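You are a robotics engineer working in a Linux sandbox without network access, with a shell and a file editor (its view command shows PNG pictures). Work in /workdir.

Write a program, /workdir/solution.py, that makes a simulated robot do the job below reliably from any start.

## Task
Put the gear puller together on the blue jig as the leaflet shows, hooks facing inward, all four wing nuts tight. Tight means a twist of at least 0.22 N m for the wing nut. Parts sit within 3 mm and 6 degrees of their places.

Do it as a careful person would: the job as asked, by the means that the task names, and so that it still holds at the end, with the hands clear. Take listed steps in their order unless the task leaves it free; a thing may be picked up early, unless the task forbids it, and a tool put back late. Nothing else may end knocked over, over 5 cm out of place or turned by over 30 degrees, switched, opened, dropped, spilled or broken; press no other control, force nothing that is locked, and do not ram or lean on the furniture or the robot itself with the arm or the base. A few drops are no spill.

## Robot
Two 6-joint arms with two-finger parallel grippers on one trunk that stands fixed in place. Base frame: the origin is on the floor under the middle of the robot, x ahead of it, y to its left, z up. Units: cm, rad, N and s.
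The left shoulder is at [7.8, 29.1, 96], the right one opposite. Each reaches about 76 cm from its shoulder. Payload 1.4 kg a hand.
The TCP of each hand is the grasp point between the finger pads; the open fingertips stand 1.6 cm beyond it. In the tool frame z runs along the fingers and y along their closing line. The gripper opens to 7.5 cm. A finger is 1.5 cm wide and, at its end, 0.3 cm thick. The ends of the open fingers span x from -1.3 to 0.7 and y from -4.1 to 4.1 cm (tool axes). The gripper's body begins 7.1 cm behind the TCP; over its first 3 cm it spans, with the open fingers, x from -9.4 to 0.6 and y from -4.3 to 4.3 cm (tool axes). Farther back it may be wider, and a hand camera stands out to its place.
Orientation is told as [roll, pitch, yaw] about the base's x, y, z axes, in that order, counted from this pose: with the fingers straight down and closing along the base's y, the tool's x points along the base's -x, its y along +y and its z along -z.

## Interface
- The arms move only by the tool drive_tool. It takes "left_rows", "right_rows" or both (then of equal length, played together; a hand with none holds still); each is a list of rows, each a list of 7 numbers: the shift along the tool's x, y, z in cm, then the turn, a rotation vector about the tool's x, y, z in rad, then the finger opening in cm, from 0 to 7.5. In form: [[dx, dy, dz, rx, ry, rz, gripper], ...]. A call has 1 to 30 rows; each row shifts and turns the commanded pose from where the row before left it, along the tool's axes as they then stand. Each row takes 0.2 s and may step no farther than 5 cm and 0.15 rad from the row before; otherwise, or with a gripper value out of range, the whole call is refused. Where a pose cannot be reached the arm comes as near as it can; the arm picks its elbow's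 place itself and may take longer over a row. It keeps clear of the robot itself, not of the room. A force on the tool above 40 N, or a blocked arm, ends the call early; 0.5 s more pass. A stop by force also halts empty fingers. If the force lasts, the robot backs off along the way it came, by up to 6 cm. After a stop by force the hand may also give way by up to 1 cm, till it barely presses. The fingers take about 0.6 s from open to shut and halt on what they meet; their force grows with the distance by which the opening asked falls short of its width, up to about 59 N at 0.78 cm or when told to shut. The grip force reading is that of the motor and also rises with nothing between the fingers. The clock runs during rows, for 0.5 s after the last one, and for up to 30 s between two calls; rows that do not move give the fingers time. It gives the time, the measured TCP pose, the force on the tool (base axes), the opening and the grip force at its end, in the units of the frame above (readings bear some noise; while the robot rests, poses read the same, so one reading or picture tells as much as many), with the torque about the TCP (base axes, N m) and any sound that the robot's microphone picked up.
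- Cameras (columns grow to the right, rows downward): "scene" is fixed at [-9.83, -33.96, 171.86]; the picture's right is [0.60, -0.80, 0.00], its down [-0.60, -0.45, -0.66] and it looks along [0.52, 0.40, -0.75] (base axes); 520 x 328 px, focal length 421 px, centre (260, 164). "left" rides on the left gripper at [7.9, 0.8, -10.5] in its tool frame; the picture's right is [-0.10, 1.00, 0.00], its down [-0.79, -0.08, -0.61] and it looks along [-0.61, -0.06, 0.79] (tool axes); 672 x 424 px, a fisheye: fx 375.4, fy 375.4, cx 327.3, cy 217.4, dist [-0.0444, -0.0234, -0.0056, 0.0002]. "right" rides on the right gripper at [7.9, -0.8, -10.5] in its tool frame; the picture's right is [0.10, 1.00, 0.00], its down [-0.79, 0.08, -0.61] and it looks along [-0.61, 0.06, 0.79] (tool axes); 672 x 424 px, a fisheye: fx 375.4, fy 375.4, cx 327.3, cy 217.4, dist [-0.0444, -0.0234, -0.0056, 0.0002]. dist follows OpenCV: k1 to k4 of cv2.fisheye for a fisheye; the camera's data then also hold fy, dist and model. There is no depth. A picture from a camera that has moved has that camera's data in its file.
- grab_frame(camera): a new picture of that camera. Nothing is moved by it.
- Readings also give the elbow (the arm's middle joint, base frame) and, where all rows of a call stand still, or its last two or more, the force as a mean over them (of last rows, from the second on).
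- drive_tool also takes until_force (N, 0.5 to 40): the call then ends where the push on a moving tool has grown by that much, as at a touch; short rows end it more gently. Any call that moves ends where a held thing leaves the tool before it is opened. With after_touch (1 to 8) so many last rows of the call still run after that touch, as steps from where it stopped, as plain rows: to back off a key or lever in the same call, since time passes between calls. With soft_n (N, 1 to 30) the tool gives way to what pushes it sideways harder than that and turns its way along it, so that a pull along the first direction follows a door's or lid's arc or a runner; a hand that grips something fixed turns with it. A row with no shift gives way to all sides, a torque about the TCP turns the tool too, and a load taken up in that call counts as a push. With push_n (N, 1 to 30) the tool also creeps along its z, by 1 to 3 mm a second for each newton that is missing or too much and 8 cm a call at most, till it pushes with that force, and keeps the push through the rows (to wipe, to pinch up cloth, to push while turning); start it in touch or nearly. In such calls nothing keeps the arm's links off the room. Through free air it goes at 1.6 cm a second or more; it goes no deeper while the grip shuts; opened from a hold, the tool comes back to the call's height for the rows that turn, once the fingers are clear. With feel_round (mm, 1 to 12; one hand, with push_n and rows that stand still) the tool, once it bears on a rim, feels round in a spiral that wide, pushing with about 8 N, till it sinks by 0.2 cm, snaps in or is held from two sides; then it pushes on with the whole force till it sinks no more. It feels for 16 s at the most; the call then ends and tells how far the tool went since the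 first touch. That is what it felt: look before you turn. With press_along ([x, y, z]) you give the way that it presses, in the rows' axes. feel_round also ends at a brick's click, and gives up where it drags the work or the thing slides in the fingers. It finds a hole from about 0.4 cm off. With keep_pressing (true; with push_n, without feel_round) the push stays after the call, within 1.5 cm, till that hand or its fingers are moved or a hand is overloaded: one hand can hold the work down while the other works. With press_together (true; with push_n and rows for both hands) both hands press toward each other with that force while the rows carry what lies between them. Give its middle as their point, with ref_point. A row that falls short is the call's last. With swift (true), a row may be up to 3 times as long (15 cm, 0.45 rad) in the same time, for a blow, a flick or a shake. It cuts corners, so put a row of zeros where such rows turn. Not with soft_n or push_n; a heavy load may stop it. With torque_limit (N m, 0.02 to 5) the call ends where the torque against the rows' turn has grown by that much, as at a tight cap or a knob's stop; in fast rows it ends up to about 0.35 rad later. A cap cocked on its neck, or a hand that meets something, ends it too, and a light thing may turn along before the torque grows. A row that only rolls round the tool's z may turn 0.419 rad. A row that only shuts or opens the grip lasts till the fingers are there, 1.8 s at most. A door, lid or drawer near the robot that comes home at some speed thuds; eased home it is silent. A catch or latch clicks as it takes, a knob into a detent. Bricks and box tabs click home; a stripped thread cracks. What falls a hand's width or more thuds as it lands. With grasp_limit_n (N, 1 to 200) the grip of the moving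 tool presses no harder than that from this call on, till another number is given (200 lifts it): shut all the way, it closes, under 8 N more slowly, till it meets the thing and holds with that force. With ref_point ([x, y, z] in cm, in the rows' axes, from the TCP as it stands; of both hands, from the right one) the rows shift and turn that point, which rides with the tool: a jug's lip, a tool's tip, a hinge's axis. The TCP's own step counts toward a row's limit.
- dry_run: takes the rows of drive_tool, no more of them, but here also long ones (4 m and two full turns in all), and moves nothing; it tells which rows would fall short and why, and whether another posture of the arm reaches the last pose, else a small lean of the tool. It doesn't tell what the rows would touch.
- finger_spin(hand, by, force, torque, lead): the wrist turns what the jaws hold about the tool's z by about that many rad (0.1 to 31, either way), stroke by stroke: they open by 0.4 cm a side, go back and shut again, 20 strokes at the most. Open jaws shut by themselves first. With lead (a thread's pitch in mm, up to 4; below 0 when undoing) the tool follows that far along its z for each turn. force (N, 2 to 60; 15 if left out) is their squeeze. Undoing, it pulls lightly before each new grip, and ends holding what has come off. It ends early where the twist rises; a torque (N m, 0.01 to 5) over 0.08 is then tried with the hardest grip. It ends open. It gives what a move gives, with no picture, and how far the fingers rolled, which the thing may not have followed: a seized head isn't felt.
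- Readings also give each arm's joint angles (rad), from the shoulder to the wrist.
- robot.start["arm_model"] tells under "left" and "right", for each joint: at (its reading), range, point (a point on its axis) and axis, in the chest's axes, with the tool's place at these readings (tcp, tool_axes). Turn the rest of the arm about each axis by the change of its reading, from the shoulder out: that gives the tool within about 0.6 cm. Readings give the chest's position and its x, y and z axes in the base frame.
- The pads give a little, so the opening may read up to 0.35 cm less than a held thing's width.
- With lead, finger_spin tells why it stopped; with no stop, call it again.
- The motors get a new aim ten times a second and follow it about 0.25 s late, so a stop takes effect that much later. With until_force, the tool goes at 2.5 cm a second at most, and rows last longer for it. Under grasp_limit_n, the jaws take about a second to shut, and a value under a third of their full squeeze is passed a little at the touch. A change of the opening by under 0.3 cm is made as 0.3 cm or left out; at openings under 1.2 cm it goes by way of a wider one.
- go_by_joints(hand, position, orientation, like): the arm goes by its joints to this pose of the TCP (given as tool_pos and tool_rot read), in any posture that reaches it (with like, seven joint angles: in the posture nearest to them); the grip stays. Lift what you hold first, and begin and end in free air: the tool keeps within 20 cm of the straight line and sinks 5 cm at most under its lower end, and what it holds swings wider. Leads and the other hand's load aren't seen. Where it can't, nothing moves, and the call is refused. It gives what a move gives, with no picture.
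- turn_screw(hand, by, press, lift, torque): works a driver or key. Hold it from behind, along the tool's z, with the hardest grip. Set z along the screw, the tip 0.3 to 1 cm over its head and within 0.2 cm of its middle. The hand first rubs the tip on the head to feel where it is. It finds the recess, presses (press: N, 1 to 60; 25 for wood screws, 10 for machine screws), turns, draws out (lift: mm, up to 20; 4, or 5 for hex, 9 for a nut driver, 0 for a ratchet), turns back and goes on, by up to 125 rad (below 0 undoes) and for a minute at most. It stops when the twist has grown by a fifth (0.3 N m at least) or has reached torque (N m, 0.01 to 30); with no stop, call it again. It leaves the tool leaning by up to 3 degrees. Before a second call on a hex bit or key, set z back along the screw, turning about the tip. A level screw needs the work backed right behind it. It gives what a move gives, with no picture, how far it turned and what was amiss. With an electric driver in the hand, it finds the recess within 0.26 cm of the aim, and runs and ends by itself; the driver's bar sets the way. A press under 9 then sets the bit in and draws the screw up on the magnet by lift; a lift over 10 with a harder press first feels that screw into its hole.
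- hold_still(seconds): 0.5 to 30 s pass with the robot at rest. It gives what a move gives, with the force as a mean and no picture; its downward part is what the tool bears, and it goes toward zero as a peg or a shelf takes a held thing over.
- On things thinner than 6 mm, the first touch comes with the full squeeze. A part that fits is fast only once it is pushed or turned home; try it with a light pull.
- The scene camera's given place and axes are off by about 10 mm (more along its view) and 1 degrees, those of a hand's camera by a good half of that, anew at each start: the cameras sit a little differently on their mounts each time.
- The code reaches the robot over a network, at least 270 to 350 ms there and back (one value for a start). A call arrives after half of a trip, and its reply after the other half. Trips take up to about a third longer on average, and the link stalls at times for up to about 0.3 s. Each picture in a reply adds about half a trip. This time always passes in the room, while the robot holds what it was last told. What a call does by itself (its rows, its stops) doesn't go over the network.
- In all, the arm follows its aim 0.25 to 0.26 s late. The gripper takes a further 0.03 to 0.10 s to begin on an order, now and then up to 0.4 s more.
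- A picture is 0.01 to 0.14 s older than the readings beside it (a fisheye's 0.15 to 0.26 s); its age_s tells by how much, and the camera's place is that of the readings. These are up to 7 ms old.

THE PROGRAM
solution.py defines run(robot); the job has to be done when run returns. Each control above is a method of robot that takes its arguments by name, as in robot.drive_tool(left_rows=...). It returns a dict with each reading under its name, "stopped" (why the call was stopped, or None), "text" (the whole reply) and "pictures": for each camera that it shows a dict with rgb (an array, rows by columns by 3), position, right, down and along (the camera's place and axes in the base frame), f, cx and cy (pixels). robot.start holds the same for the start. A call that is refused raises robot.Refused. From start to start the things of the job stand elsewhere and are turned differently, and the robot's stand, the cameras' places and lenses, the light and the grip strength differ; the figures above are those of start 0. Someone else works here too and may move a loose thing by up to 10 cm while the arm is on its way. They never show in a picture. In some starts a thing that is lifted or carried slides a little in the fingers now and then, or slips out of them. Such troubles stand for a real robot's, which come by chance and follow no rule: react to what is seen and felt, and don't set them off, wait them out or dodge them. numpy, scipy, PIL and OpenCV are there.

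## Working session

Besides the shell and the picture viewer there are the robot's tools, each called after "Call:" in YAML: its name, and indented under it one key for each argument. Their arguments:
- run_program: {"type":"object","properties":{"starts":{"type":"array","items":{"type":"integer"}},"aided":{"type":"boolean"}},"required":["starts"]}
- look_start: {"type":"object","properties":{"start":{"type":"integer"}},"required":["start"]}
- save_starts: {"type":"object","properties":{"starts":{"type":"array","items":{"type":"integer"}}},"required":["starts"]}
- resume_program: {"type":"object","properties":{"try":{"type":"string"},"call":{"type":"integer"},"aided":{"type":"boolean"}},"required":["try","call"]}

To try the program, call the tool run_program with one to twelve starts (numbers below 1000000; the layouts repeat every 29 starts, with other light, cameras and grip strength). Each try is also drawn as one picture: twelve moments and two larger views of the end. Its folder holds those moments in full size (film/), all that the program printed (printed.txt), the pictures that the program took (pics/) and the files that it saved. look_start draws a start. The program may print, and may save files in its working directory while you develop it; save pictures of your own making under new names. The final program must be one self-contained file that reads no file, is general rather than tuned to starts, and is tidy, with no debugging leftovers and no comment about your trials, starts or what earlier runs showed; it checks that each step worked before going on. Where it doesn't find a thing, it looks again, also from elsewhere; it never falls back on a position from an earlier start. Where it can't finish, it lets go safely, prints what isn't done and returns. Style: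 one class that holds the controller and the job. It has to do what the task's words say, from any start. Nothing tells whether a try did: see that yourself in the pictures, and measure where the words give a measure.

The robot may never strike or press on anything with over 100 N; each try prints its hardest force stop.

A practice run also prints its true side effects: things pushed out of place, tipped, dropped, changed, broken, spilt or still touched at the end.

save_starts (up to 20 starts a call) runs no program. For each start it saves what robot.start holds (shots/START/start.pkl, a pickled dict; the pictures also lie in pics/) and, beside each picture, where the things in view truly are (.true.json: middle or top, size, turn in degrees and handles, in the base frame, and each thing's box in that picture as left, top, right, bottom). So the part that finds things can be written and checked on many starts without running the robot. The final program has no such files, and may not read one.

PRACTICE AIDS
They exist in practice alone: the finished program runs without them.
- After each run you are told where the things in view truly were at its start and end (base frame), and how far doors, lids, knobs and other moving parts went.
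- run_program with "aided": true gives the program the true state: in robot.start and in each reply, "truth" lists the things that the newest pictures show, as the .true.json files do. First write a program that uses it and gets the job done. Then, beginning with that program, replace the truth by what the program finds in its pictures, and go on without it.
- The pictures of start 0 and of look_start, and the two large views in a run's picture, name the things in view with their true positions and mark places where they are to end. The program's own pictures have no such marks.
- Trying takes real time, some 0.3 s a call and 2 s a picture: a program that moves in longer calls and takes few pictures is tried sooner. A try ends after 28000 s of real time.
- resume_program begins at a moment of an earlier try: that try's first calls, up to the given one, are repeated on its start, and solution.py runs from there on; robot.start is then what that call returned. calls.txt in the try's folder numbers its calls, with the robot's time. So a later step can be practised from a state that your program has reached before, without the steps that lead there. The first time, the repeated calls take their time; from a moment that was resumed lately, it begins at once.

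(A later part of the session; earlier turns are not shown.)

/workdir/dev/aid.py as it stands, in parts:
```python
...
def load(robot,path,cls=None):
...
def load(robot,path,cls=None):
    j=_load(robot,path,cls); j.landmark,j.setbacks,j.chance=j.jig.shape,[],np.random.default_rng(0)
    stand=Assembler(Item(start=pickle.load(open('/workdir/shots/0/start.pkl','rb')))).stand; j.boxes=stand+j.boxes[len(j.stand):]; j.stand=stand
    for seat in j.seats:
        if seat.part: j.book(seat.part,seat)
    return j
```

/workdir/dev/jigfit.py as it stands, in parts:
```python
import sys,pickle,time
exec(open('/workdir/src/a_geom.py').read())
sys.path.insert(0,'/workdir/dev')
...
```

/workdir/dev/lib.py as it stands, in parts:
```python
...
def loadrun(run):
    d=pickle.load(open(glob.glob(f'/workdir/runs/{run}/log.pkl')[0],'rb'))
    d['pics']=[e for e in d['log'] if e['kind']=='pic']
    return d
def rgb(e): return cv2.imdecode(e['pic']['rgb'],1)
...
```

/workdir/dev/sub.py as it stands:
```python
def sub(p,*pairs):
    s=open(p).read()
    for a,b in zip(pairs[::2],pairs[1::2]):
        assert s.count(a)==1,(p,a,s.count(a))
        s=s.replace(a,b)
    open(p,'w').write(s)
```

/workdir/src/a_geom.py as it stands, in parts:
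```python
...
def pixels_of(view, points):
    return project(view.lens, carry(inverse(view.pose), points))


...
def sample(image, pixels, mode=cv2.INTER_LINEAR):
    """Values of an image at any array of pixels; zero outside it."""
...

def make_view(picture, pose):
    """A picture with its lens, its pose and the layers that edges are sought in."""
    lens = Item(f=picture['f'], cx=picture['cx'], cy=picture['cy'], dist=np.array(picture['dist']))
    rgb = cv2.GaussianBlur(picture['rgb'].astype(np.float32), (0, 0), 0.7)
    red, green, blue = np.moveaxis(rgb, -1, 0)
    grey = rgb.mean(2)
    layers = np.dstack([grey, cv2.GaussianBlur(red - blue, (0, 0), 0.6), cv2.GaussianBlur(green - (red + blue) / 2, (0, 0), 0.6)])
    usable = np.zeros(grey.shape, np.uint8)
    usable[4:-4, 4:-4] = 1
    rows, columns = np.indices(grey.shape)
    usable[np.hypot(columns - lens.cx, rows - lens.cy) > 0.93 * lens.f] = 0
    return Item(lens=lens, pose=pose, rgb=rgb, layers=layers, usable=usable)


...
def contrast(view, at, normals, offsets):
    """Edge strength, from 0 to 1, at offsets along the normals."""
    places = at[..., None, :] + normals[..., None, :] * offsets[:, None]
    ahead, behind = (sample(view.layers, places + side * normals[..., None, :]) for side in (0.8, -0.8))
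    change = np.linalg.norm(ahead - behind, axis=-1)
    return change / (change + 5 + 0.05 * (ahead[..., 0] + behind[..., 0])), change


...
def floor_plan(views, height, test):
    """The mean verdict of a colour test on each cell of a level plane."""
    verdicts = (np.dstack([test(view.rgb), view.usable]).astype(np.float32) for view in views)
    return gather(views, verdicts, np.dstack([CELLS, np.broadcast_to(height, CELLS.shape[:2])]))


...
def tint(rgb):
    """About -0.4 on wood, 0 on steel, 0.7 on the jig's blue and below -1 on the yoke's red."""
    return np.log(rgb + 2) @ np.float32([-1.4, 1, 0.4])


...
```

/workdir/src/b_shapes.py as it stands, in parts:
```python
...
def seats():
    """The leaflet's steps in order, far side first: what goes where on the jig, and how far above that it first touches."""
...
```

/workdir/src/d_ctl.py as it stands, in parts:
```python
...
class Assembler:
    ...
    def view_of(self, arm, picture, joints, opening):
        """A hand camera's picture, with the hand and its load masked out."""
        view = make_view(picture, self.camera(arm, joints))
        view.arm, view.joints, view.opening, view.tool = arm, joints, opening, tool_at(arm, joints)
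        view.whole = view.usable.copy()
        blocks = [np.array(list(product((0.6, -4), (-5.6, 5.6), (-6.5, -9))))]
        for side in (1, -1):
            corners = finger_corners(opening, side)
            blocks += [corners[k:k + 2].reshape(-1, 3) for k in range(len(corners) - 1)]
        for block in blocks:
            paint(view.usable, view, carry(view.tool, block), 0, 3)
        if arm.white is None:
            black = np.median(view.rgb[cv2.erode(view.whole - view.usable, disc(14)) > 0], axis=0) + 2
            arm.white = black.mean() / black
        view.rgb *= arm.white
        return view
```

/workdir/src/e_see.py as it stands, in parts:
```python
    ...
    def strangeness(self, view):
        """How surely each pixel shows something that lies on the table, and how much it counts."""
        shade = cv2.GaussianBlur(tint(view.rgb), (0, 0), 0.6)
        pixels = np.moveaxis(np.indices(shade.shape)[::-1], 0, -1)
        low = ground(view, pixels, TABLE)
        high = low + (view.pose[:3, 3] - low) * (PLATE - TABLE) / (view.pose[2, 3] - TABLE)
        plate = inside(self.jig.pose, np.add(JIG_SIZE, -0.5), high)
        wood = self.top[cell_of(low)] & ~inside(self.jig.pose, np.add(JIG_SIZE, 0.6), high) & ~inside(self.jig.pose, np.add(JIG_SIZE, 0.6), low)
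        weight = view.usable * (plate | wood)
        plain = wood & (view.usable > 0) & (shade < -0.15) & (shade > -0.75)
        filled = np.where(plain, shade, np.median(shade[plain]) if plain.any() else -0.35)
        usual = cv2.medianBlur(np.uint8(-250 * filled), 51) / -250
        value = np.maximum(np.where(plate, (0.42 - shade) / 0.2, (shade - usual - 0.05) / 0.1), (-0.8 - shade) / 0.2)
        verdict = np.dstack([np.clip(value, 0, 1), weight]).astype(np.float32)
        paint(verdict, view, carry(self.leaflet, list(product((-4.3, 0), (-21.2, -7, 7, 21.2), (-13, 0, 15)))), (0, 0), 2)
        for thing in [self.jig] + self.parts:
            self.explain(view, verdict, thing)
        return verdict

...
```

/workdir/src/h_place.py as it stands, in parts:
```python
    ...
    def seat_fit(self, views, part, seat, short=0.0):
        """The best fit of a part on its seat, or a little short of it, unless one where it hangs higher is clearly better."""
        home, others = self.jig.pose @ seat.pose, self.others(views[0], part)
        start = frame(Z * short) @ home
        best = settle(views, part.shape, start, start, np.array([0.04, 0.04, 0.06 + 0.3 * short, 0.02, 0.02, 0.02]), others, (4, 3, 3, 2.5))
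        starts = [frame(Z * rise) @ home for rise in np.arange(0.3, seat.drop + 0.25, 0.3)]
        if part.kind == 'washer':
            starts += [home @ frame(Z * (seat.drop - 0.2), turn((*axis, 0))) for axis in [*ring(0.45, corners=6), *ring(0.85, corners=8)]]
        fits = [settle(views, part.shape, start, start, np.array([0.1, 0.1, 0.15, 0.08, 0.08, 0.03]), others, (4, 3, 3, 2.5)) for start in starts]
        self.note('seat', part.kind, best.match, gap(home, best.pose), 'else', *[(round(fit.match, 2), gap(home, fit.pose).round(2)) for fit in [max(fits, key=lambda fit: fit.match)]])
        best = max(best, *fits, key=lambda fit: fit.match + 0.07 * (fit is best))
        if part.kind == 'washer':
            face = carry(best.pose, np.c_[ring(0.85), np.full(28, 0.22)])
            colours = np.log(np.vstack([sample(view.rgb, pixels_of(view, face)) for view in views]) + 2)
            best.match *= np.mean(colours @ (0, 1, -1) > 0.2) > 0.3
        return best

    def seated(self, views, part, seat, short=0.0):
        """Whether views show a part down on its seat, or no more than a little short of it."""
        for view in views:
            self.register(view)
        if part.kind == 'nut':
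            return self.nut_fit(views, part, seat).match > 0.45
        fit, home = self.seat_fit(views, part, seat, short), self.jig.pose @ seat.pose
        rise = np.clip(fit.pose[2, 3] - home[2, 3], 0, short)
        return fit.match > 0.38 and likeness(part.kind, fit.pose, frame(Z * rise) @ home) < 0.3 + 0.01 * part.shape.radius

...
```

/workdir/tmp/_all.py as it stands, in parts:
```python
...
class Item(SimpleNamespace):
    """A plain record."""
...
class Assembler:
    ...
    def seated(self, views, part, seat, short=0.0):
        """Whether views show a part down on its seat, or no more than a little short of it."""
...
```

```bash
cd /workdir; python3 -c "
import pickle
from collections import Counter
print(Counter(k for k,p,w in pickle.load(open('tmp/det15.pkl','rb'))['parts']))" 2>&1 | tail -1; (FULL=1 python3 dev/plansim.py 24 26 28 > tmp/ps0.txt 2>&1 & FULL=1 python3 dev/plansim.py 8 25 15 > tmp/ps1.txt 2>&1; wait); cat tmp/ps0.txt tmp/ps1.txt | cut -c1-330
cat > dev/seat_t.py <<'EOF'
exec(open('/workdir/dev/lib.py').read())
exec(open('/workdir/dev/hooks.py').read()); exec(open('/workdir/dev/aid.py').read())
import os
def say(*a): print(*a)
for run in sys.argv[1:]:
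    d=loadrun(run); L=open(f'/workdir/runs/{run}/log.txt').read().split('\n')
    conf={int(l.split()[0]):l for l in L if ' confirm ' in l}; k=0; ks={}
    for l in L:
        if l.startswith('######## seat'): k=int(l.split()[2])
        if ' confirm ' in l or ' aimed ' in l: ks[int(l.split()[0])]=k
    for e in d['pics']:
        if e['n'] in conf or (e.get('tag')=='held' and any(n in ks for n in range(e['n'],e['n']+5))):
            k=next(ks[n] for n in range(e['n'],e['n']+5) if n in ks)
            j=load(Item(start=d['start'],Refused=None),f'/workdir/runs/{run}/state_s{k}.pkl'); j.robot.n=e['n']; arm=j.arms[e['h']=='right']; arm.error=e['error']; j.jig.pose=e['jig']
            for p,(kind,pose,g,s) in zip(j.parts,e['parts']):
                if p.seat is None: p.pose=np.eye(4)
            p=dict(e['pic']);p['rgb']=rgb(e); v=j.view_of(arm,p,e['q'],e['op']); seat=j.seats[k]
            part=next(p for p in j.parts if p.kind==seat.kind and p.seat is None)
            t=time.time(); print('---',run,k,seat.kind,conf.get(e['n'],'EMPTY')[:70]); r=j.seated([v],part,seat); print('   =>',r,'%.1fs'%(time.time()-t))
EOF
python3 dev/seat_t.py 027_start13 027_start8 2>&1 | cut -c1-190 | grep -v '^[0-9]* jig 0.[6-9]' | head -150
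```

```text
Counter({'link': 4, 'washer': 4, 'bolt': 4, 'nut': 3, 'jaw': 2, 'yoke': 1})
{'bolt': 2244, 'link': 252, 'washer': 1512, 'nut': 604, 'jaw': 1086, 'yoke': 2764} 1.5384619235992432
Traceback (most recent call last):
  File "/workdir/dev/plansim.py", line 28, in <module>
    for s in sys.argv[1:]: sim(int(s))
                           ~~~^^^^^^^^
  File "/workdir/dev/plansim.py", line 5, in sim
    j=job(s); t=time.time(); out=[]
  File "<string>", line 15, in job
KeyError: 24
{'bolt': 2244, 'link': 252, 'washer': 1512, 'nut': 604, 'jaw': 1086, 'yoke': 2764} 1.5446829795837402
8 [56. 15.] 27s y~L15(6) bL35 bL25 b~R25 bL5 b~L-38^(9) bL5 l~R30(8) lL35 lR45 yL20 j~L45(34) jL40(18) jL5 l~R35(8) lL35 lR45 wL35 wL35 wL45(5) wR40 nL40 nL40 n~R5 nL10 nL45
25 [52. -9.] 20s j~L45(35) bR30 bR25 bR10 b~R35T^(17) b~R-38^(9) bR5 l~R20(8) lL45 lR20 y~L14/-24(11) yL24/16 jR20(16) jL35 l~R25(9) lL40 lR25 wR30 wR30 wR15 wR5 nR40 nR30 nR15 nR5
15 [ 43. -20.] 24s j~R-0 bR-0 bR5 bR5 bR55(7) lR5 lR5 yL35 jR5 jR15 lR15 lR25 wR5 wR5 wR5 wR5 nR5 nR5 nR10 FAIL[nut-8]
--- 027_start13 0 bolt EMPTY
161 seat bolt 0.33 [  0.1  -0.2   0.0 |  0.2   0.1   0.0] else (0.37, array([ 0.01, -0.02,  0.6 , -0.02,  0.03, -0.  ]))
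   => False 0.0s
--- 027_start13 0 bolt 168 confirm bolt 0.67 [  0.0   0.0   0.1 |  0.4  -0.1  -0.0]
168 seat bolt 0.69 [  0.0  -0.1   0.0 | -0.3  -0.3  -0.0] else (0.6, array([-0.05, -0.06,  0.17, -0.02,  0.01, -0.  ]))
   => True 0.0s
--- 027_start13 1 bolt EMPTY
181 seat bolt 0.42 [  0.0  -0.1  -0.0 |  0.0   0.0  -0.0] else (0.46, array([ 0.01, -0.01,  0.6 ,  0.01,  0.  ,  0.  ]))
   => True 0.0s
--- 027_start13 1 bolt 194 confirm bolt 0.75 [ -0.0  -0.1   0.3 |  0.2  -0.3   0.0]
194 seat bolt 0.76 [  0.2  -0.1   0.2 |  0.2   0.1   0.0] else (0.63, array([-0.04, -0.05,  0.16, -0.02,  0.03,  0.  ]))
   => True 0.0s
--- 027_start13 2 bolt EMPTY
204 jig None [  0.0   0.0   0.0]
204 seat bolt 0.00 [  0.0   0.0   0.0 |  0.0   0.0   0.0] else (0.0, array([0. , 0. , 0.3, 0. , 0. , 0. ]))
   => False 0.0s
--- 027_start13 2 bolt EMPTY
207 seat bolt 0.52 [ -0.0  -0.1  -0.1 |  0.2  -0.1  -0.0] else (0.59, array([-0.  , -0.02,  0.58, -0.03, -0.02, -0.  ]))
   => False 0.0s
--- 027_start13 2 bolt EMPTY
218 seat bolt 0.40 [  0.0  -0.1  -0.1 |  0.2  -0.0  -0.0] else (0.37, array([0.01, 0.01, 0.31, 0.03, 0.03, 0.  ]))
   => True 0.0s
--- 027_start13 2 bolt EMPTY
231 seat bolt 0.32 [  0.2  -0.2   0.1 |  0.2   0.2  -0.0] else (0.36, array([-0.04, -0.06,  0.19,  0.05,  0.01, -0.  ]))
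   => False 0.0s
--- 027_start13 2 bolt EMPTY
242 seat bolt 0.40 [ -0.0  -0.1  -0.1 |  0.2  -0.3   0.0] else (0.45, array([-0.06, -0.08,  0.21,  0.02, -0.03,  0.  ]))
   => True 0.0s
--- 027_start13 2 bolt 250 confirm bolt 0.73 [  0.0  -0.1  -0.2 | -0.3  -0.1   0.0]
250 seat bolt 0.73 [  0.0  -0.1  -0.1 | -0.3  -0.2   0.0] else (0.65, array([ 0.02, -0.08,  0.23, -0.04,  0.01, -0.  ]))
   => True 0.1s
--- 027_start13 3 bolt EMPTY
311 seat bolt 0.45 [  0.1  -0.1  -0.0 |  0.1   0.1   0.0] else (0.53, array([-0.04,  0.01,  0.28, -0.04, -0.04,  0.  ]))
   => False 0.0s
--- 027_start13 3 bolt EMPTY
324 seat bolt 0.42 [ -0.0  -0.1  -0.1 |  0.0  -0.0   0.0] else (0.47, array([-0.06, -0.03,  0.22,  0.06, -0.03,  0.  ]))
   => True 0.1s
--- 027_start13 3 bolt 333 confirm bolt 0.70 [ -0.1  -0.0   0.8 |  0.1   0.5   0.0]
333 seat bolt 0.68 [  0.1   0.3   0.3 |  0.2  -0.0   0.0] else (0.71, array([-0.03,  0.01,  0.23,  0.03, -0.01,  0.  ]))
   => True 0.0s
--- 027_start13 4 link EMPTY
434 seat link 0.10 [  0.2   0.1   0.1 | -0.0   0.5  -0.5] else (0.32, array([-0.08, -0.03,  1.79, -0.01,  0.02,  0.  ]))
   => False 0.1s
--- 027_start13 4 link 444 confirm link 0.76 [ -0.2   0.1   0.6 | -0.1  -0.6   0.2]
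444 seat link 0.77 [ -0.2   0.1   0.4 | -0.1  -0.7   0.3] else (0.76, array([-0.08,  0.02,  0.2 ,  0.01,  0.  ,  0.  ]))
   => True 0.2s
--- 027_start13 5 link EMPTY
459 seat link 0.00 [  0.0   0.0   0.0 |  0.0   0.0   0.0] else (0.0, array([0. , 0. , 0.3, 0. , 0. , 0. ]))
   => False 0.0s
--- 027_start13 5 link EMPTY
462 seat link 0.30 [  0.3  -0.3   0.2 |  0.2   0.8  -0.0] else (0.41, array([-0.01,  0.09,  3.3 , -0.05,  0.05, -0.01]))
   => False 0.1s
--- 027_start13 5 link 468 confirm link 0.84 [ -0.3  -0.2  -0.4 |  0.3  -1.0   0.4]
468 seat link 0.85 [ -0.4  -0.2  -0.1 |  0.2  -0.8   0.4] else (0.71, array([-0.03, -0.03,  0.15, -0.01,  0.04,  0.01]))
   => True 0.1s
--- 027_start13 6 yoke EMPTY
485 seat yoke 0.22 [ -0.4   0.0   0.1 | -0.3   0.1  -0.9] else (0.23, array([-0.04, -0.01,  2.72,  0.07, -0.02, -0.01]))
   => False 0.2s
--- 027_start13 6 yoke 493 confirm yoke 0.62 [ -0.3  -0.2   0.5 | -0.0  -0.0  -0.2]
493 seat yoke 0.63 [ -0.1  -0.3   0.2 |  0.1   0.1  -0.3] else (0.54, array([ 0.01, -0.1 ,  0.22, -0.02, -0.04, -0.  ]))
   => True 0.2s
--- 027_start13 7 jaw EMPTY
510 jig 0.55 [  3.7   0.6   3.5]
510 seat jaw 0.15 [ -0.1   0.0   0.0 |  0.1  -0.1  -0.5] else (0.44, array([ 0.12,  0.08,  2.27, -0.03, -0.03,  0.03]))
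   => False 0.1s
--- 027_start13 7 jaw 522 confirm jaw 0.69 [  0.4   0.0   0.2 | -0.3   0.1   0.7]
522 seat jaw 0.71 [  0.8  -0.1  -0.3 | -0.3   0.2   0.5] else (0.58, array([ 0.09, -0.06,  0.24,  0.02, -0.  ,  0.01]))
   => True 0.1s
--- 027_start13 8 jaw EMPTY
532 jig None [  0.0   0.0   0.0]
532 seat jaw 0.15 [ -0.6  -0.1   0.2 | -0.3   0.4   0.7] else (0.22, array([-0.14, -0.06, -0.61, -0.03,  0.06,  0.  ]))
   => False 0.2s
--- 027_start13 8 jaw EMPTY
545 jig None [  0.0   0.0   0.0]
545 seat jaw 0.12 [ -0.5   0.1   0.0 |  0.1   0.2   0.2] else (0.82, array([-0.1 ,  0.02, -3.28, -0.02,  0.03, -0.01]))
   => False 0.2s
--- 027_start13 8 jaw 553 confirm jaw 0.73 [ -0.2  -0.0  -0.0 | -0.1   0.1  -0.3]
553 jig 0.57 [  0.4   0.7   0.2]
553 seat jaw 0.73 [ -0.5   0.1   0.0 |  0.1   0.4  -0.2] else (0.73, array([-0.06, -0.05, -0.14, -0.01,  0.03, -0.  ]))
   => True 0.1s
--- 027_start13 9 link EMPTY
619 jig 0.58 [  1.8   1.4   2.1]
619 seat link 0.19 [ -0.2   0.1  -0.2 | -0.2  -0.8  -0.4] else (0.47, array([-0.  ,  0.05,  2.04, -0.05,  0.03, -0.01]))
   => False 0.1s
--- 027_start13 9 link 627 confirm link 0.81 [ -0.2  -0.2   1.0 | -0.0   0.2   0.3]
627 seat link 0.81 [ -0.4   0.1   0.1 | -0.2  -0.4   0.3] else (0.8, array([-0.12,  0.02,  0.16,  0.01,  0.01,  0.  ]))
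   => True 0.1s
--- 027_start13 10 link EMPTY
641 seat link 0.29 [ -0.1  -0.1  -0.1 |  0.0  -0.3  -0.1] else (0.39, array([-0.01,  0.08,  1.88,  0.02,  0.04, -0.  ]))
   => False 0.1s
--- 027_start13 10 link 649 confirm link 0.84 [ -0.4   0.3  -0.2 | -0.1  -1.0  -0.4]
649 seat link 0.87 [ -0.3   0.3   0.4 | -0.0  -0.5  -0.3] else (0.89, array([-0.1 ,  0.02,  0.16, -0.01,  0.01, -0.01]))
   => True 0.2s
--- 027_start13 11 washer EMPTY
662 seat washer 0.32 [ -0.2  -0.1  -0.4 |  0.1  -0.0   0.0] else (0.45, array([-0.01, -0.06,  0.89, -0.87,  0.09, -0.04]))
   => False 0.2s
--- 027_start13 11 washer 670 confirm washer 0.60 [ -0.1  -0.0   4.5 |  0.1  -0.0   0.0]
670 seat washer 0.72 [  0.2   0.2   0.4 | -0.2   0.1  -0.0] else (0.67, array([-0.02, -0.05,  0.19,  0.02,  0.06,  0.  ]))
   => True 0.2s
--- 027_start13 11 washer EMPTY
693 seat washer 0.76 [  0.2   0.1   0.5 | -0.1   0.1   0.0] else (0.63, array([-0.  , -0.04,  0.19,  0.01,  0.03, -0.  ]))
   => True 0.2s
--- 027_start13 11 washer 702 confirm washer 0.46 [ -0.4   0.0   6.2 | -0.1  -0.2   0.0]
702 seat washer 0.39 [ -0.1   0.0  -0.1 |  0.0  -0.1  -0.0] else (0.69, array([-0.01,  0.  ,  0.27, -0.01,  0.01,  0.  ]))
   => True 0.2s
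--- 027_start13 11 washer EMPTY
721 jig None [  0.0   0.0   0.0]
721 seat washer 0.00 [  0.0   0.0   0.0 |  0.0   0.0   0.0] else (0.0, array([0. , 0. , 0.3, 0. , 0. , 0. ]))
   => False 0.0s
--- 027_start13 11 washer EMPTY
724 seat washer 0.44 [  0.1  -0.3  -0.1 |  0.2   0.1   0.0] else (0.77, array([ 0.01, -0.05,  0.27, -0.  , -0.01,  0.  ]))
   => True 0.2s
--- 027_start13 11 washer 735 confirm washer 0.56 [  0.2   0.0   1.8 | -0.2   0.2   0.0]
735 seat washer 0.53 [ -0.1   0.6   0.5 | -0.5   0.1  -0.0] else (0.85, array([-0.17, -0.01,  0.71,  0.59, -0.65, -0.02]))
   => False 0.2s
--- 027_start13 12 washer EMPTY
748 seat washer 0.32 [ -0.3   0.1  -0.3 | -0.0   0.0   0.0] else (0.56, array([ 0.02,  0.01,  0.97, -0.53,  0.59, -0.02]))
   => False 0.2s
--- 027_start13 12 washer 756 confirm washer 0.51 [  0.1   0.0   2.3 | -0.0   0.0  -0.0]
756 seat washer 0.45 [  0.2   0.2   0.6 | -0.3   0.2   0.0] else (0.83, array([-0.07, -0.07,  0.82,  0.62, -0.61,  0.  ]))
   => False 0.2s
--- 027_start8 0 bolt EMPTY
125 seat bolt 0.42 [ -0.0   0.1  -0.1 |  0.0  -0.2  -0.0] else (0.54, array([-0.07, -0.03,  0.59, -0.01,  0.03, -0.  ]))
   => False 0.0s
--- 027_start8 0 bolt 133 confirm bolt 0.42 [  0.1   0.3   0.0 | -2.4   0.5   0.0]
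133 seat bolt 0.73 [  0.1   0.1   0.2 |  0.1  -0.2  -0.0] else (0.52, array([-0.  ,  0.01,  0.59, -0.  , -0.02,  0.  ]))
   => True 0.1s
--- 027_start8 1 bolt EMPTY
150 seat bolt 0.33 [ -0.2  -0.2  -0.2 |  0.4  -0.3   0.1] else (0.43, array([-0.01, -0.  ,  0.29, -0.08,  0.02, -0.  ]))
   => False 0.0s
--- 027_start8 1 bolt 157 confirm bolt 0.67 [ -0.1  -0.0   0.4 |  0.0   0.5   0.0]
157 seat bolt 0.75 [  0.2   0.2   0.2 |  0.6  -0.2   0.0] else (0.75, array([-0.03,  0.06,  0.17,  0.01, -0.03,  0.  ]))
   => True 0.0s
--- 027_start8 2 bolt EMPTY
337 seat bolt 0.58 [ -0.0   0.0   0.1 |  0.1  -0.2  -0.0] else (0.48, array([-0.01, -0.  ,  0.58, -0.03,  0.01, -0.  ]))
   => True 0.0s
--- 027_start8 2 bolt 345 confirm bolt 0.36 [  0.0  -0.1   4.4 |  0.4  -0.1  -0.0]
345 seat bolt 0.66 [  0.0  -0.0   0.0 | -0.2  -0.0  -0.0] else (0.54, array([-0.01,  0.  ,  0.55, -0.04,  0.03,  0.  ]))
   => True 0.2s
```

```bash
cd /workdir; grep -n "\.rgb\|\.layers" src/*.py dev/lib.py dev/data.py | cut -c1-170; free -m; python3 - <<'EOF'
exec(open('/workdir/dev/sub.py').read())
sub('src/a_geom.py',
'''    rgb = cv2.GaussianBlur(picture['rgb'].astype(np.float32), (0, 0), 0.7)
    red, green, blue = np.moveaxis(rgb, -1, 0)
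    grey = rgb.mean(2)
''','''    view = Item(lens=lens, pose=pose, rgb=picture['rgb'], white=np.float32(1))
    red, green, blue = np.moveaxis(colours(view), -1, 0)
    grey = (red + green + blue) / 3
''',
'''    usable = np.zeros(grey.shape, np.uint8)
    usable[4:-4, 4:-4] = 1
''','''    view.layers, view.usable = np.int16(32 * layers), np.zeros(grey.shape, np.uint8)
    view.usable[4:-4, 4:-4] = 1
''',
'''    usable[np.hypot(columns - lens.cx, rows - lens.cy) > 0.93 * lens.f] = 0
    return Item(lens=lens, pose=pose, rgb=rgb, layers=layers, usable=usable)
''','''    view.usable[np.hypot(columns - lens.cx, rows - lens.cy) > 0.93 * lens.f] = 0
    return view
''',
'''def make_view(''','''def colours(view):
    return cv2.GaussianBlur(view.rgb.astype(np.float32), (0, 0), 0.7) * view.white


def make_view(''',
'(sample(view.layers, places + side * normals[..., None, :]) for','(sample(view.layers, places + side * normals[..., None, :]) / np.float32(32) for',
'test(view.rgb)','test(colours(view))')
sub('src/d_ctl.py','np.median(view.rgb[cv2','np.median(colours(view)[cv2','view.rgb *= arm.white','view.white = arm.white')
sub('src/e_see.py','tint(view.rgb)','tint(colours(view))')
sub('src/h_place.py','''            colours = np.log(np.vstack([sample(view.rgb, pixels_of(view, face)) for view in views]) + 2)
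            best.match *= np.mean(colours @ (0, 1, -1) > 0.2) > 0.3
''','''            yellow = np.log(np.vstack([sample(colours(view), pixels_of(view, face)) for view in views]) + 2) @ (0, 1, -1)
            best.match *= np.mean(yellow > 0.2) > 0.3
''','fit.match > 0.38 and','fit.match > 0.5 and')
EOF
cat dev/det.py | head -40; dev/build.sh dev/full.py; python3 dev/seat_t.py 027_start22 2>&1 | cut -c1-150 | grep -A3 confirm | grep -v '^[0-9]* jig 0.[6-9]' | grep -E 'seat|=>' | paste - - | cut -c1-170
```

```text
src/a_geom.py:256:    ahead, behind = (sample(view.layers, places + side * normals[..., None, :]) for side in (0.8, -0.8))
src/a_geom.py:366:    verdicts = (np.dstack([test(view.rgb), view.usable]).astype(np.float32) for view in views)
src/d_ctl.py:242:            black = np.median(view.rgb[cv2.erode(view.whole - view.usable, disc(14)) > 0], axis=0) + 2
src/d_ctl.py:244:        view.rgb *= arm.white
src/e_see.py:48:        shade = cv2.GaussianBlur(tint(view.rgb), (0, 0), 0.6)
src/h_place.py:111:            colours = np.log(np.vstack([sample(view.rgb, pixels_of(view, face)) for view in views]) + 2)
dev/lib.py:8:    im=cv2.resize(np.clip(view.raw[:,:,::-1] if hasattr(view,'raw') else view.rgb[:,:,::-1],0,255).astype(np.uint8),None,fx=s,fy=s,interpolation=cv2.INTER_CU
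               total        used        free      shared  buff/cache   available
Mem:            3984         364        3220          13         629        3620
Swap:              0           0           0
exec(open('/workdir/dev/data.py').read())
def mosaic(j,V,sc=0.125):
    c=j.jig.pose[:3,3]
    xs,ys=np.arange(c[0]+32,c[0]-28,-sc),np.arange(c[1]+56,c[1]-62,-sc)
    cells=np.stack(np.meshgrid(xs,ys,[75.0],indexing='ij'),-1)[:,:,0]
    im=np.zeros(cells.shape,np.uint8); best=np.full(cells.shape[:2],1e9)
    for v in V:
        at=pixels_of(v,cells); d=np.linalg.norm(cells-v.pose[:3,3],axis=-1)+1e9*(sample(v.usable,at,cv2.INTER_NEAREST)==0)
        d=np.linalg.norm((cells-v.pose[:3,3])[...,:2],axis=-1)+d*0.3
        m=d<best; im[m]=(255*(sample(v.raw,at)[m]/255)**0.75)[:,::-1]; best[m]=d[m]
    px=lambda p:np.round(np.c_[(ys[0]-p[:,1])/sc,(xs[0]-p[:,0])/sc]).astype(int)
    for t in j.fixtures+j.parts:
        col={'bolt':(0,255,0),'nut':(255,0,255),'jaw':(0,255,255),'yoke':(255,255,0)}.get(t.kind,(255,255,255))
        for pr in t.shape.prisms[:1 if t in j.fixtures else 9]:
            cv2.polylines(im,[cv2.convexHull(px(carry(t.pose,pr.corners)).astype(np.int32))],True,col,1)
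    b,h=j.boxes[-4]; cv2.polylines(im,[px(carry(b,[(-h[0],-h[1],-13),(-h[0],h[1],-13)])).astype(np.int32)],False,(0,0,255),1)
    return im
NAMES={'link bolt':'bolt','wing nut':'nut','puller link':'link','brass washer':'washer','puller jaw':'jaw','puller yoke':'yoke'}
def run(s,verbose=False):
    j,V,T=survey(s); t=time.time(); notes=[]
    j.note=lambda *a:notes.append(' '.join(map(str,a)))
    for v in V[4:20]:
        f=j.jig_fit(v,0.3)
        if f: j.sightings.append(Item(arm=v.arm,joints=v.joints,camera=inverse(f.pose)@v.pose,doubt=f.doubt+np.diag(np.repeat([0.06,0.002],3)**2)))
    j.sharpen(V); j.chart(V); t1=time.time(); j.find_parts(V); t2=time.time()
    out=f'{s}: t {t1-t:.0f}+{t2-t1:.0f} n{len(j.sightings)} '+notes[0]+' missing '+str({k:j.missing(k) for k in KINDS if j.missing(k)})
    for tr in T:
        k=NAMES.get(tr['name'])
        if k:
            ds=[(np.linalg.norm((carry(p.pose,(p.shape.cloud.min(0)+p.shape.cloud.max(0))/2)-tr['centre'])*(1,1,3)),p) for p in j.parts if p.kind==k]
            d,p=min(ds,key=lambda x:x[0],default=(99,None))
            tilt=p and np.degrees(np.arccos(p.pose[2,2]))
            if d>4.5 or abs(tilt-tr['tilt'])>8: out+=f"\n   ?? {k} {tr['centre']} t{tr['tilt']} d={d:.1f} tilt={tilt}"
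    out+='\n   '+' '.join(f"{k}:"+','.join('%.2f'%p.merit for p in j.parts if p.kind==k) for k in KINDS)
    print(out,flush=True)
    if verbose: print('\n'.join(n for n in notes if n.startswith('ident')))
    cv2.imwrite(f'/workdir/tmp/det{s}.png',mosaic(j,V))
    pickle.dump(dict(errors=[a.error for a in j.arms],fixtures=[f.pose for f in j.fixtures],parts=[(p.kind,p.pose,p.sway) for p in j.parts],boxes=j.boxes,top=j.top,heights=j.heights),open(f'/workdir/tmp/det{s}.pkl','wb'))
    return j,V
if __name__=='__main__':
2052 solution.py
159 seat bolt 0.74 [  0.1  -0.0   0.1 | -0.1   0.0   0.0] else (0.7, array([-0.04, -0.03,  0.2 ,  0.01, -0.05,  0.  ]))	   => True 0.0s
179 seat bolt 0.77 [  0.0   0.0  -0.0 |  0.1  -0.3   0.0] else (0.63, array([-0.02, -0.  ,  0.25, -0.  ,  0.  , -0.  ]))	   => True 0.0s
197 seat bolt 0.75 [ -0.0   0.0   0.0 |  0.2  -0.1   0.0] else (0.58, array([-0.02,  0.01,  0.28,  0.  ,  0.01, -0.  ]))	   => True 0.0s
216 seat bolt 0.75 [  0.2  -0.1   0.1 | -0.1   0.1   0.0] else (0.64, array([-0.03, -0.08,  0.19, -0.04,  0.03,  0.  ]))	   => True 0.1s
233 seat link 0.78 [  0.2  -0.8   0.5 |  0.4  -0.4  -0.1] else (0.79, array([-0.03, -0.09,  0.17,  0.  ,  0.  , -0.  ]))	   => True 0.1s
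255 seat link 0.85 [ -0.4   0.3  -0.0 |  0.0  -0.7   0.3] else (0.88, array([-0.12,  0.03,  0.13,  0.  ,  0.  ,  0.01]))	   => True 0.1s
274 seat yoke 0.70 [ -0.3   0.2   0.6 | -0.0   0.4  -0.1] else (0.71, array([-0.03,  0.04,  0.08,  0.  ,  0.01, -0.  ]))	   => True 0.2s
300 seat jaw 0.78 [  0.1  -0.4  -0.4 | -0.9  -0.5  -0.5] else (0.72, array([ 0.  , -0.07,  0.38,  0.01,  0.  , -0.01]))	   => True 0.2s
323 seat jaw 0.82 [ -0.6  -0.2  -0.3 |  0.3   1.3   0.4] else (0.83, array([-0.06, -0.03, -0.15, -0.  ,  0.05,  0.01]))	   => True 0.1s
342 seat link 0.88 [  0.7  -0.3   0.8 |  0.1   0.2  -0.5] else (0.86, array([ 0.05, -0.03,  0.15,  0.01,  0.01, -0.01]))	   => True 0.1s
360 seat link 0.86 [ -0.3   0.0   0.2 |  0.3  -0.3   1.0] else (0.74, array([ 0.04, -0.  ,  0.16, -0.  ,  0.04,  0.02]))	   => True 0.1s
387 seat washer 0.70 [  0.3  -0.9  -0.4 |  0.3  -0.2  -0.0] else (0.74, array([ 0.  , -0.13,  0.14, -0.01,  0.06,  0.  ]))	   => True 0.2s
402 seat washer 0.53 [  0.4  -0.2   0.4 |  0.0  -0.0  -0.0] else (0.75, array([ 0.04, -0.13,  0.17, -0.03,  0.07, -0.  ]))	   => True 0.2s
421 seat washer 0.67 [ -0.1   0.2   0.1 |  0.0   0.1   0.0] else (0.73, array([-0.05, -0.03,  0.17, -0.04,  0.07, -0.  ]))	   => True 0.2s
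440 seat washer 0.72 [ -0.1   0.2   0.2 |  0.1  -0.1   0.0] else (0.73, array([-0.07, -0.05,  0.19, -0.  , -0.  ,  0.  ]))	   => True 0.2s
```

```bash
cd /workdir; ls; wc -l src/* solution.py; cat dev/build.sh; cat dev/full.py; cat dev/aid.py; free -m
```

```text
__pycache__
dev
pics
runs
shots
solution.py
src
src_ctx3
src_ctx5
start0
tmp
   412 src/a_geom.py
   208 src/b_shapes.py
   123 src/c_arm.py
   245 src/d_ctl.py
   119 src/e_cal.py
   180 src/e_see.py
    76 src/e_sur.py
   162 src/f_plan.py
    68 src/g_job.py
   168 src/h_place.py
   122 src/i_nut.py
    84 src/j_main.py
     4 src/z_run.py
  2052 solution.py
  4023 total
#!/bin/bash
# usage: build.sh [experiment.py]
cd /workdir
if [ -n "$1" ]; then cat src/[a-y]_*.py dev/hooks.py dev/aid.py $1 > solution.py; else cat src/*.py > solution.py; fi
python3 -m py_compile solution.py && wc -l solution.py
class Full(Dev):
    def fill(s,seat):
        k=s.seats.index(seat); dump(s,f's{k}'); s.save(); say('######## seat',k,seat.kind,'t',s.now['time_s'],'cpu',round(time.process_time()))
        super().fill(seat)
    def get_ready(s):
        super().get_ready()
        for p in s.parts: say('part',p.kind,p.pose[:3,3].round(1),'up',fmt(float(p.pose[2,2])),'merit',fmt(p.merit))
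def run(robot):
    j=Full(robot)
    try: j.work(); say('END',j.now['time_s'],'cpu',time.process_time())
    except Exception: say(traceback.format_exc()); print('crashed')
    finally: j.save()

def dump(j,name):
    """the job's state, for resume_program"""
    idx=lambda L,x: None if x is None else next(k for k,y in enumerate(L) if y is x)
    d=dict(arms=[{k:v for k,v in vars(a).items() if k!='held'} for a in j.arms],held=[idx(j.parts,a.held) for a in j.arms],active=idx(j.arms,j.active),
      fixtures=[f.pose for f in j.fixtures],boxes=j.boxes,stand=j.stand,leaflet=j.leaflet,top=j.top,heights=None if j.heights is None else j.heights.astype(np.float32),
      parts=[{**{k:v for k,v in vars(p).items() if k!='shape'},'seat':idx(j.seats,p.seat)} for p in j.parts],tight=[s.tight for s in j.seats],n=j.robot.n)
    pickle.dump(d,open(f'state_{name}.pkl','wb')); say('STATE',name,j.robot.n)
def load(robot,path,cls=None):
    d=pickle.load(open(path,'rb')); j=(cls or Dev).__new__(cls or Dev)
    j.robot=Spy(robot); j.robot.n=d['n']; j.now=robot.start; j.log=[]; j.t0=time.time()
    j.arms=[Item(**a,held=None) for a in d['arms']]; j.active=None if d['active'] is None else j.arms[d['active']]
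    j.jig=Item(kind='jig',shape=jig_shape(),pose=d['fixtures'][0]); j.seats=seats(); j.sightings=[]
    for k in ('boxes','stand','leaflet','top','heights'): setattr(j,k,d[k])
    j.fixtures=[j.jig]+[Item(kind=k,shape=s,pose=p) for (k,s),p in zip(BOARDS.items(),d['fixtures'][1:])]
    j.parts=[Item(**p,shape=KINDS[p['kind']].shape) for p in d['parts']]
    for p in j.parts:
        if p.seat is not None: p.seat=j.seats[p.seat]; p.seat.part=p
    for s,t in zip(j.seats,d['tight']): s.tight=t
    for a,h in zip(j.arms,d['held']): a.held=None if h is None else j.parts[h]
    return j
_load=load
def load(robot,path,cls=None):
    j=_load(robot,path,cls); j.landmark,j.setbacks,j.chance=j.jig.shape,[],np.random.default_rng(0)
    stand=Assembler(Item(start=pickle.load(open('/workdir/shots/0/start.pkl','rb')))).stand; j.boxes=stand+j.boxes[len(j.stand):]; j.stand=stand
    for seat in j.seats:
        if seat.part: j.book(seat.part,seat)
    return j
               total        used        free      shared  buff/cache   available
Mem:            3984         365        3190          13         657        3619
Swap:              0           0           0
```

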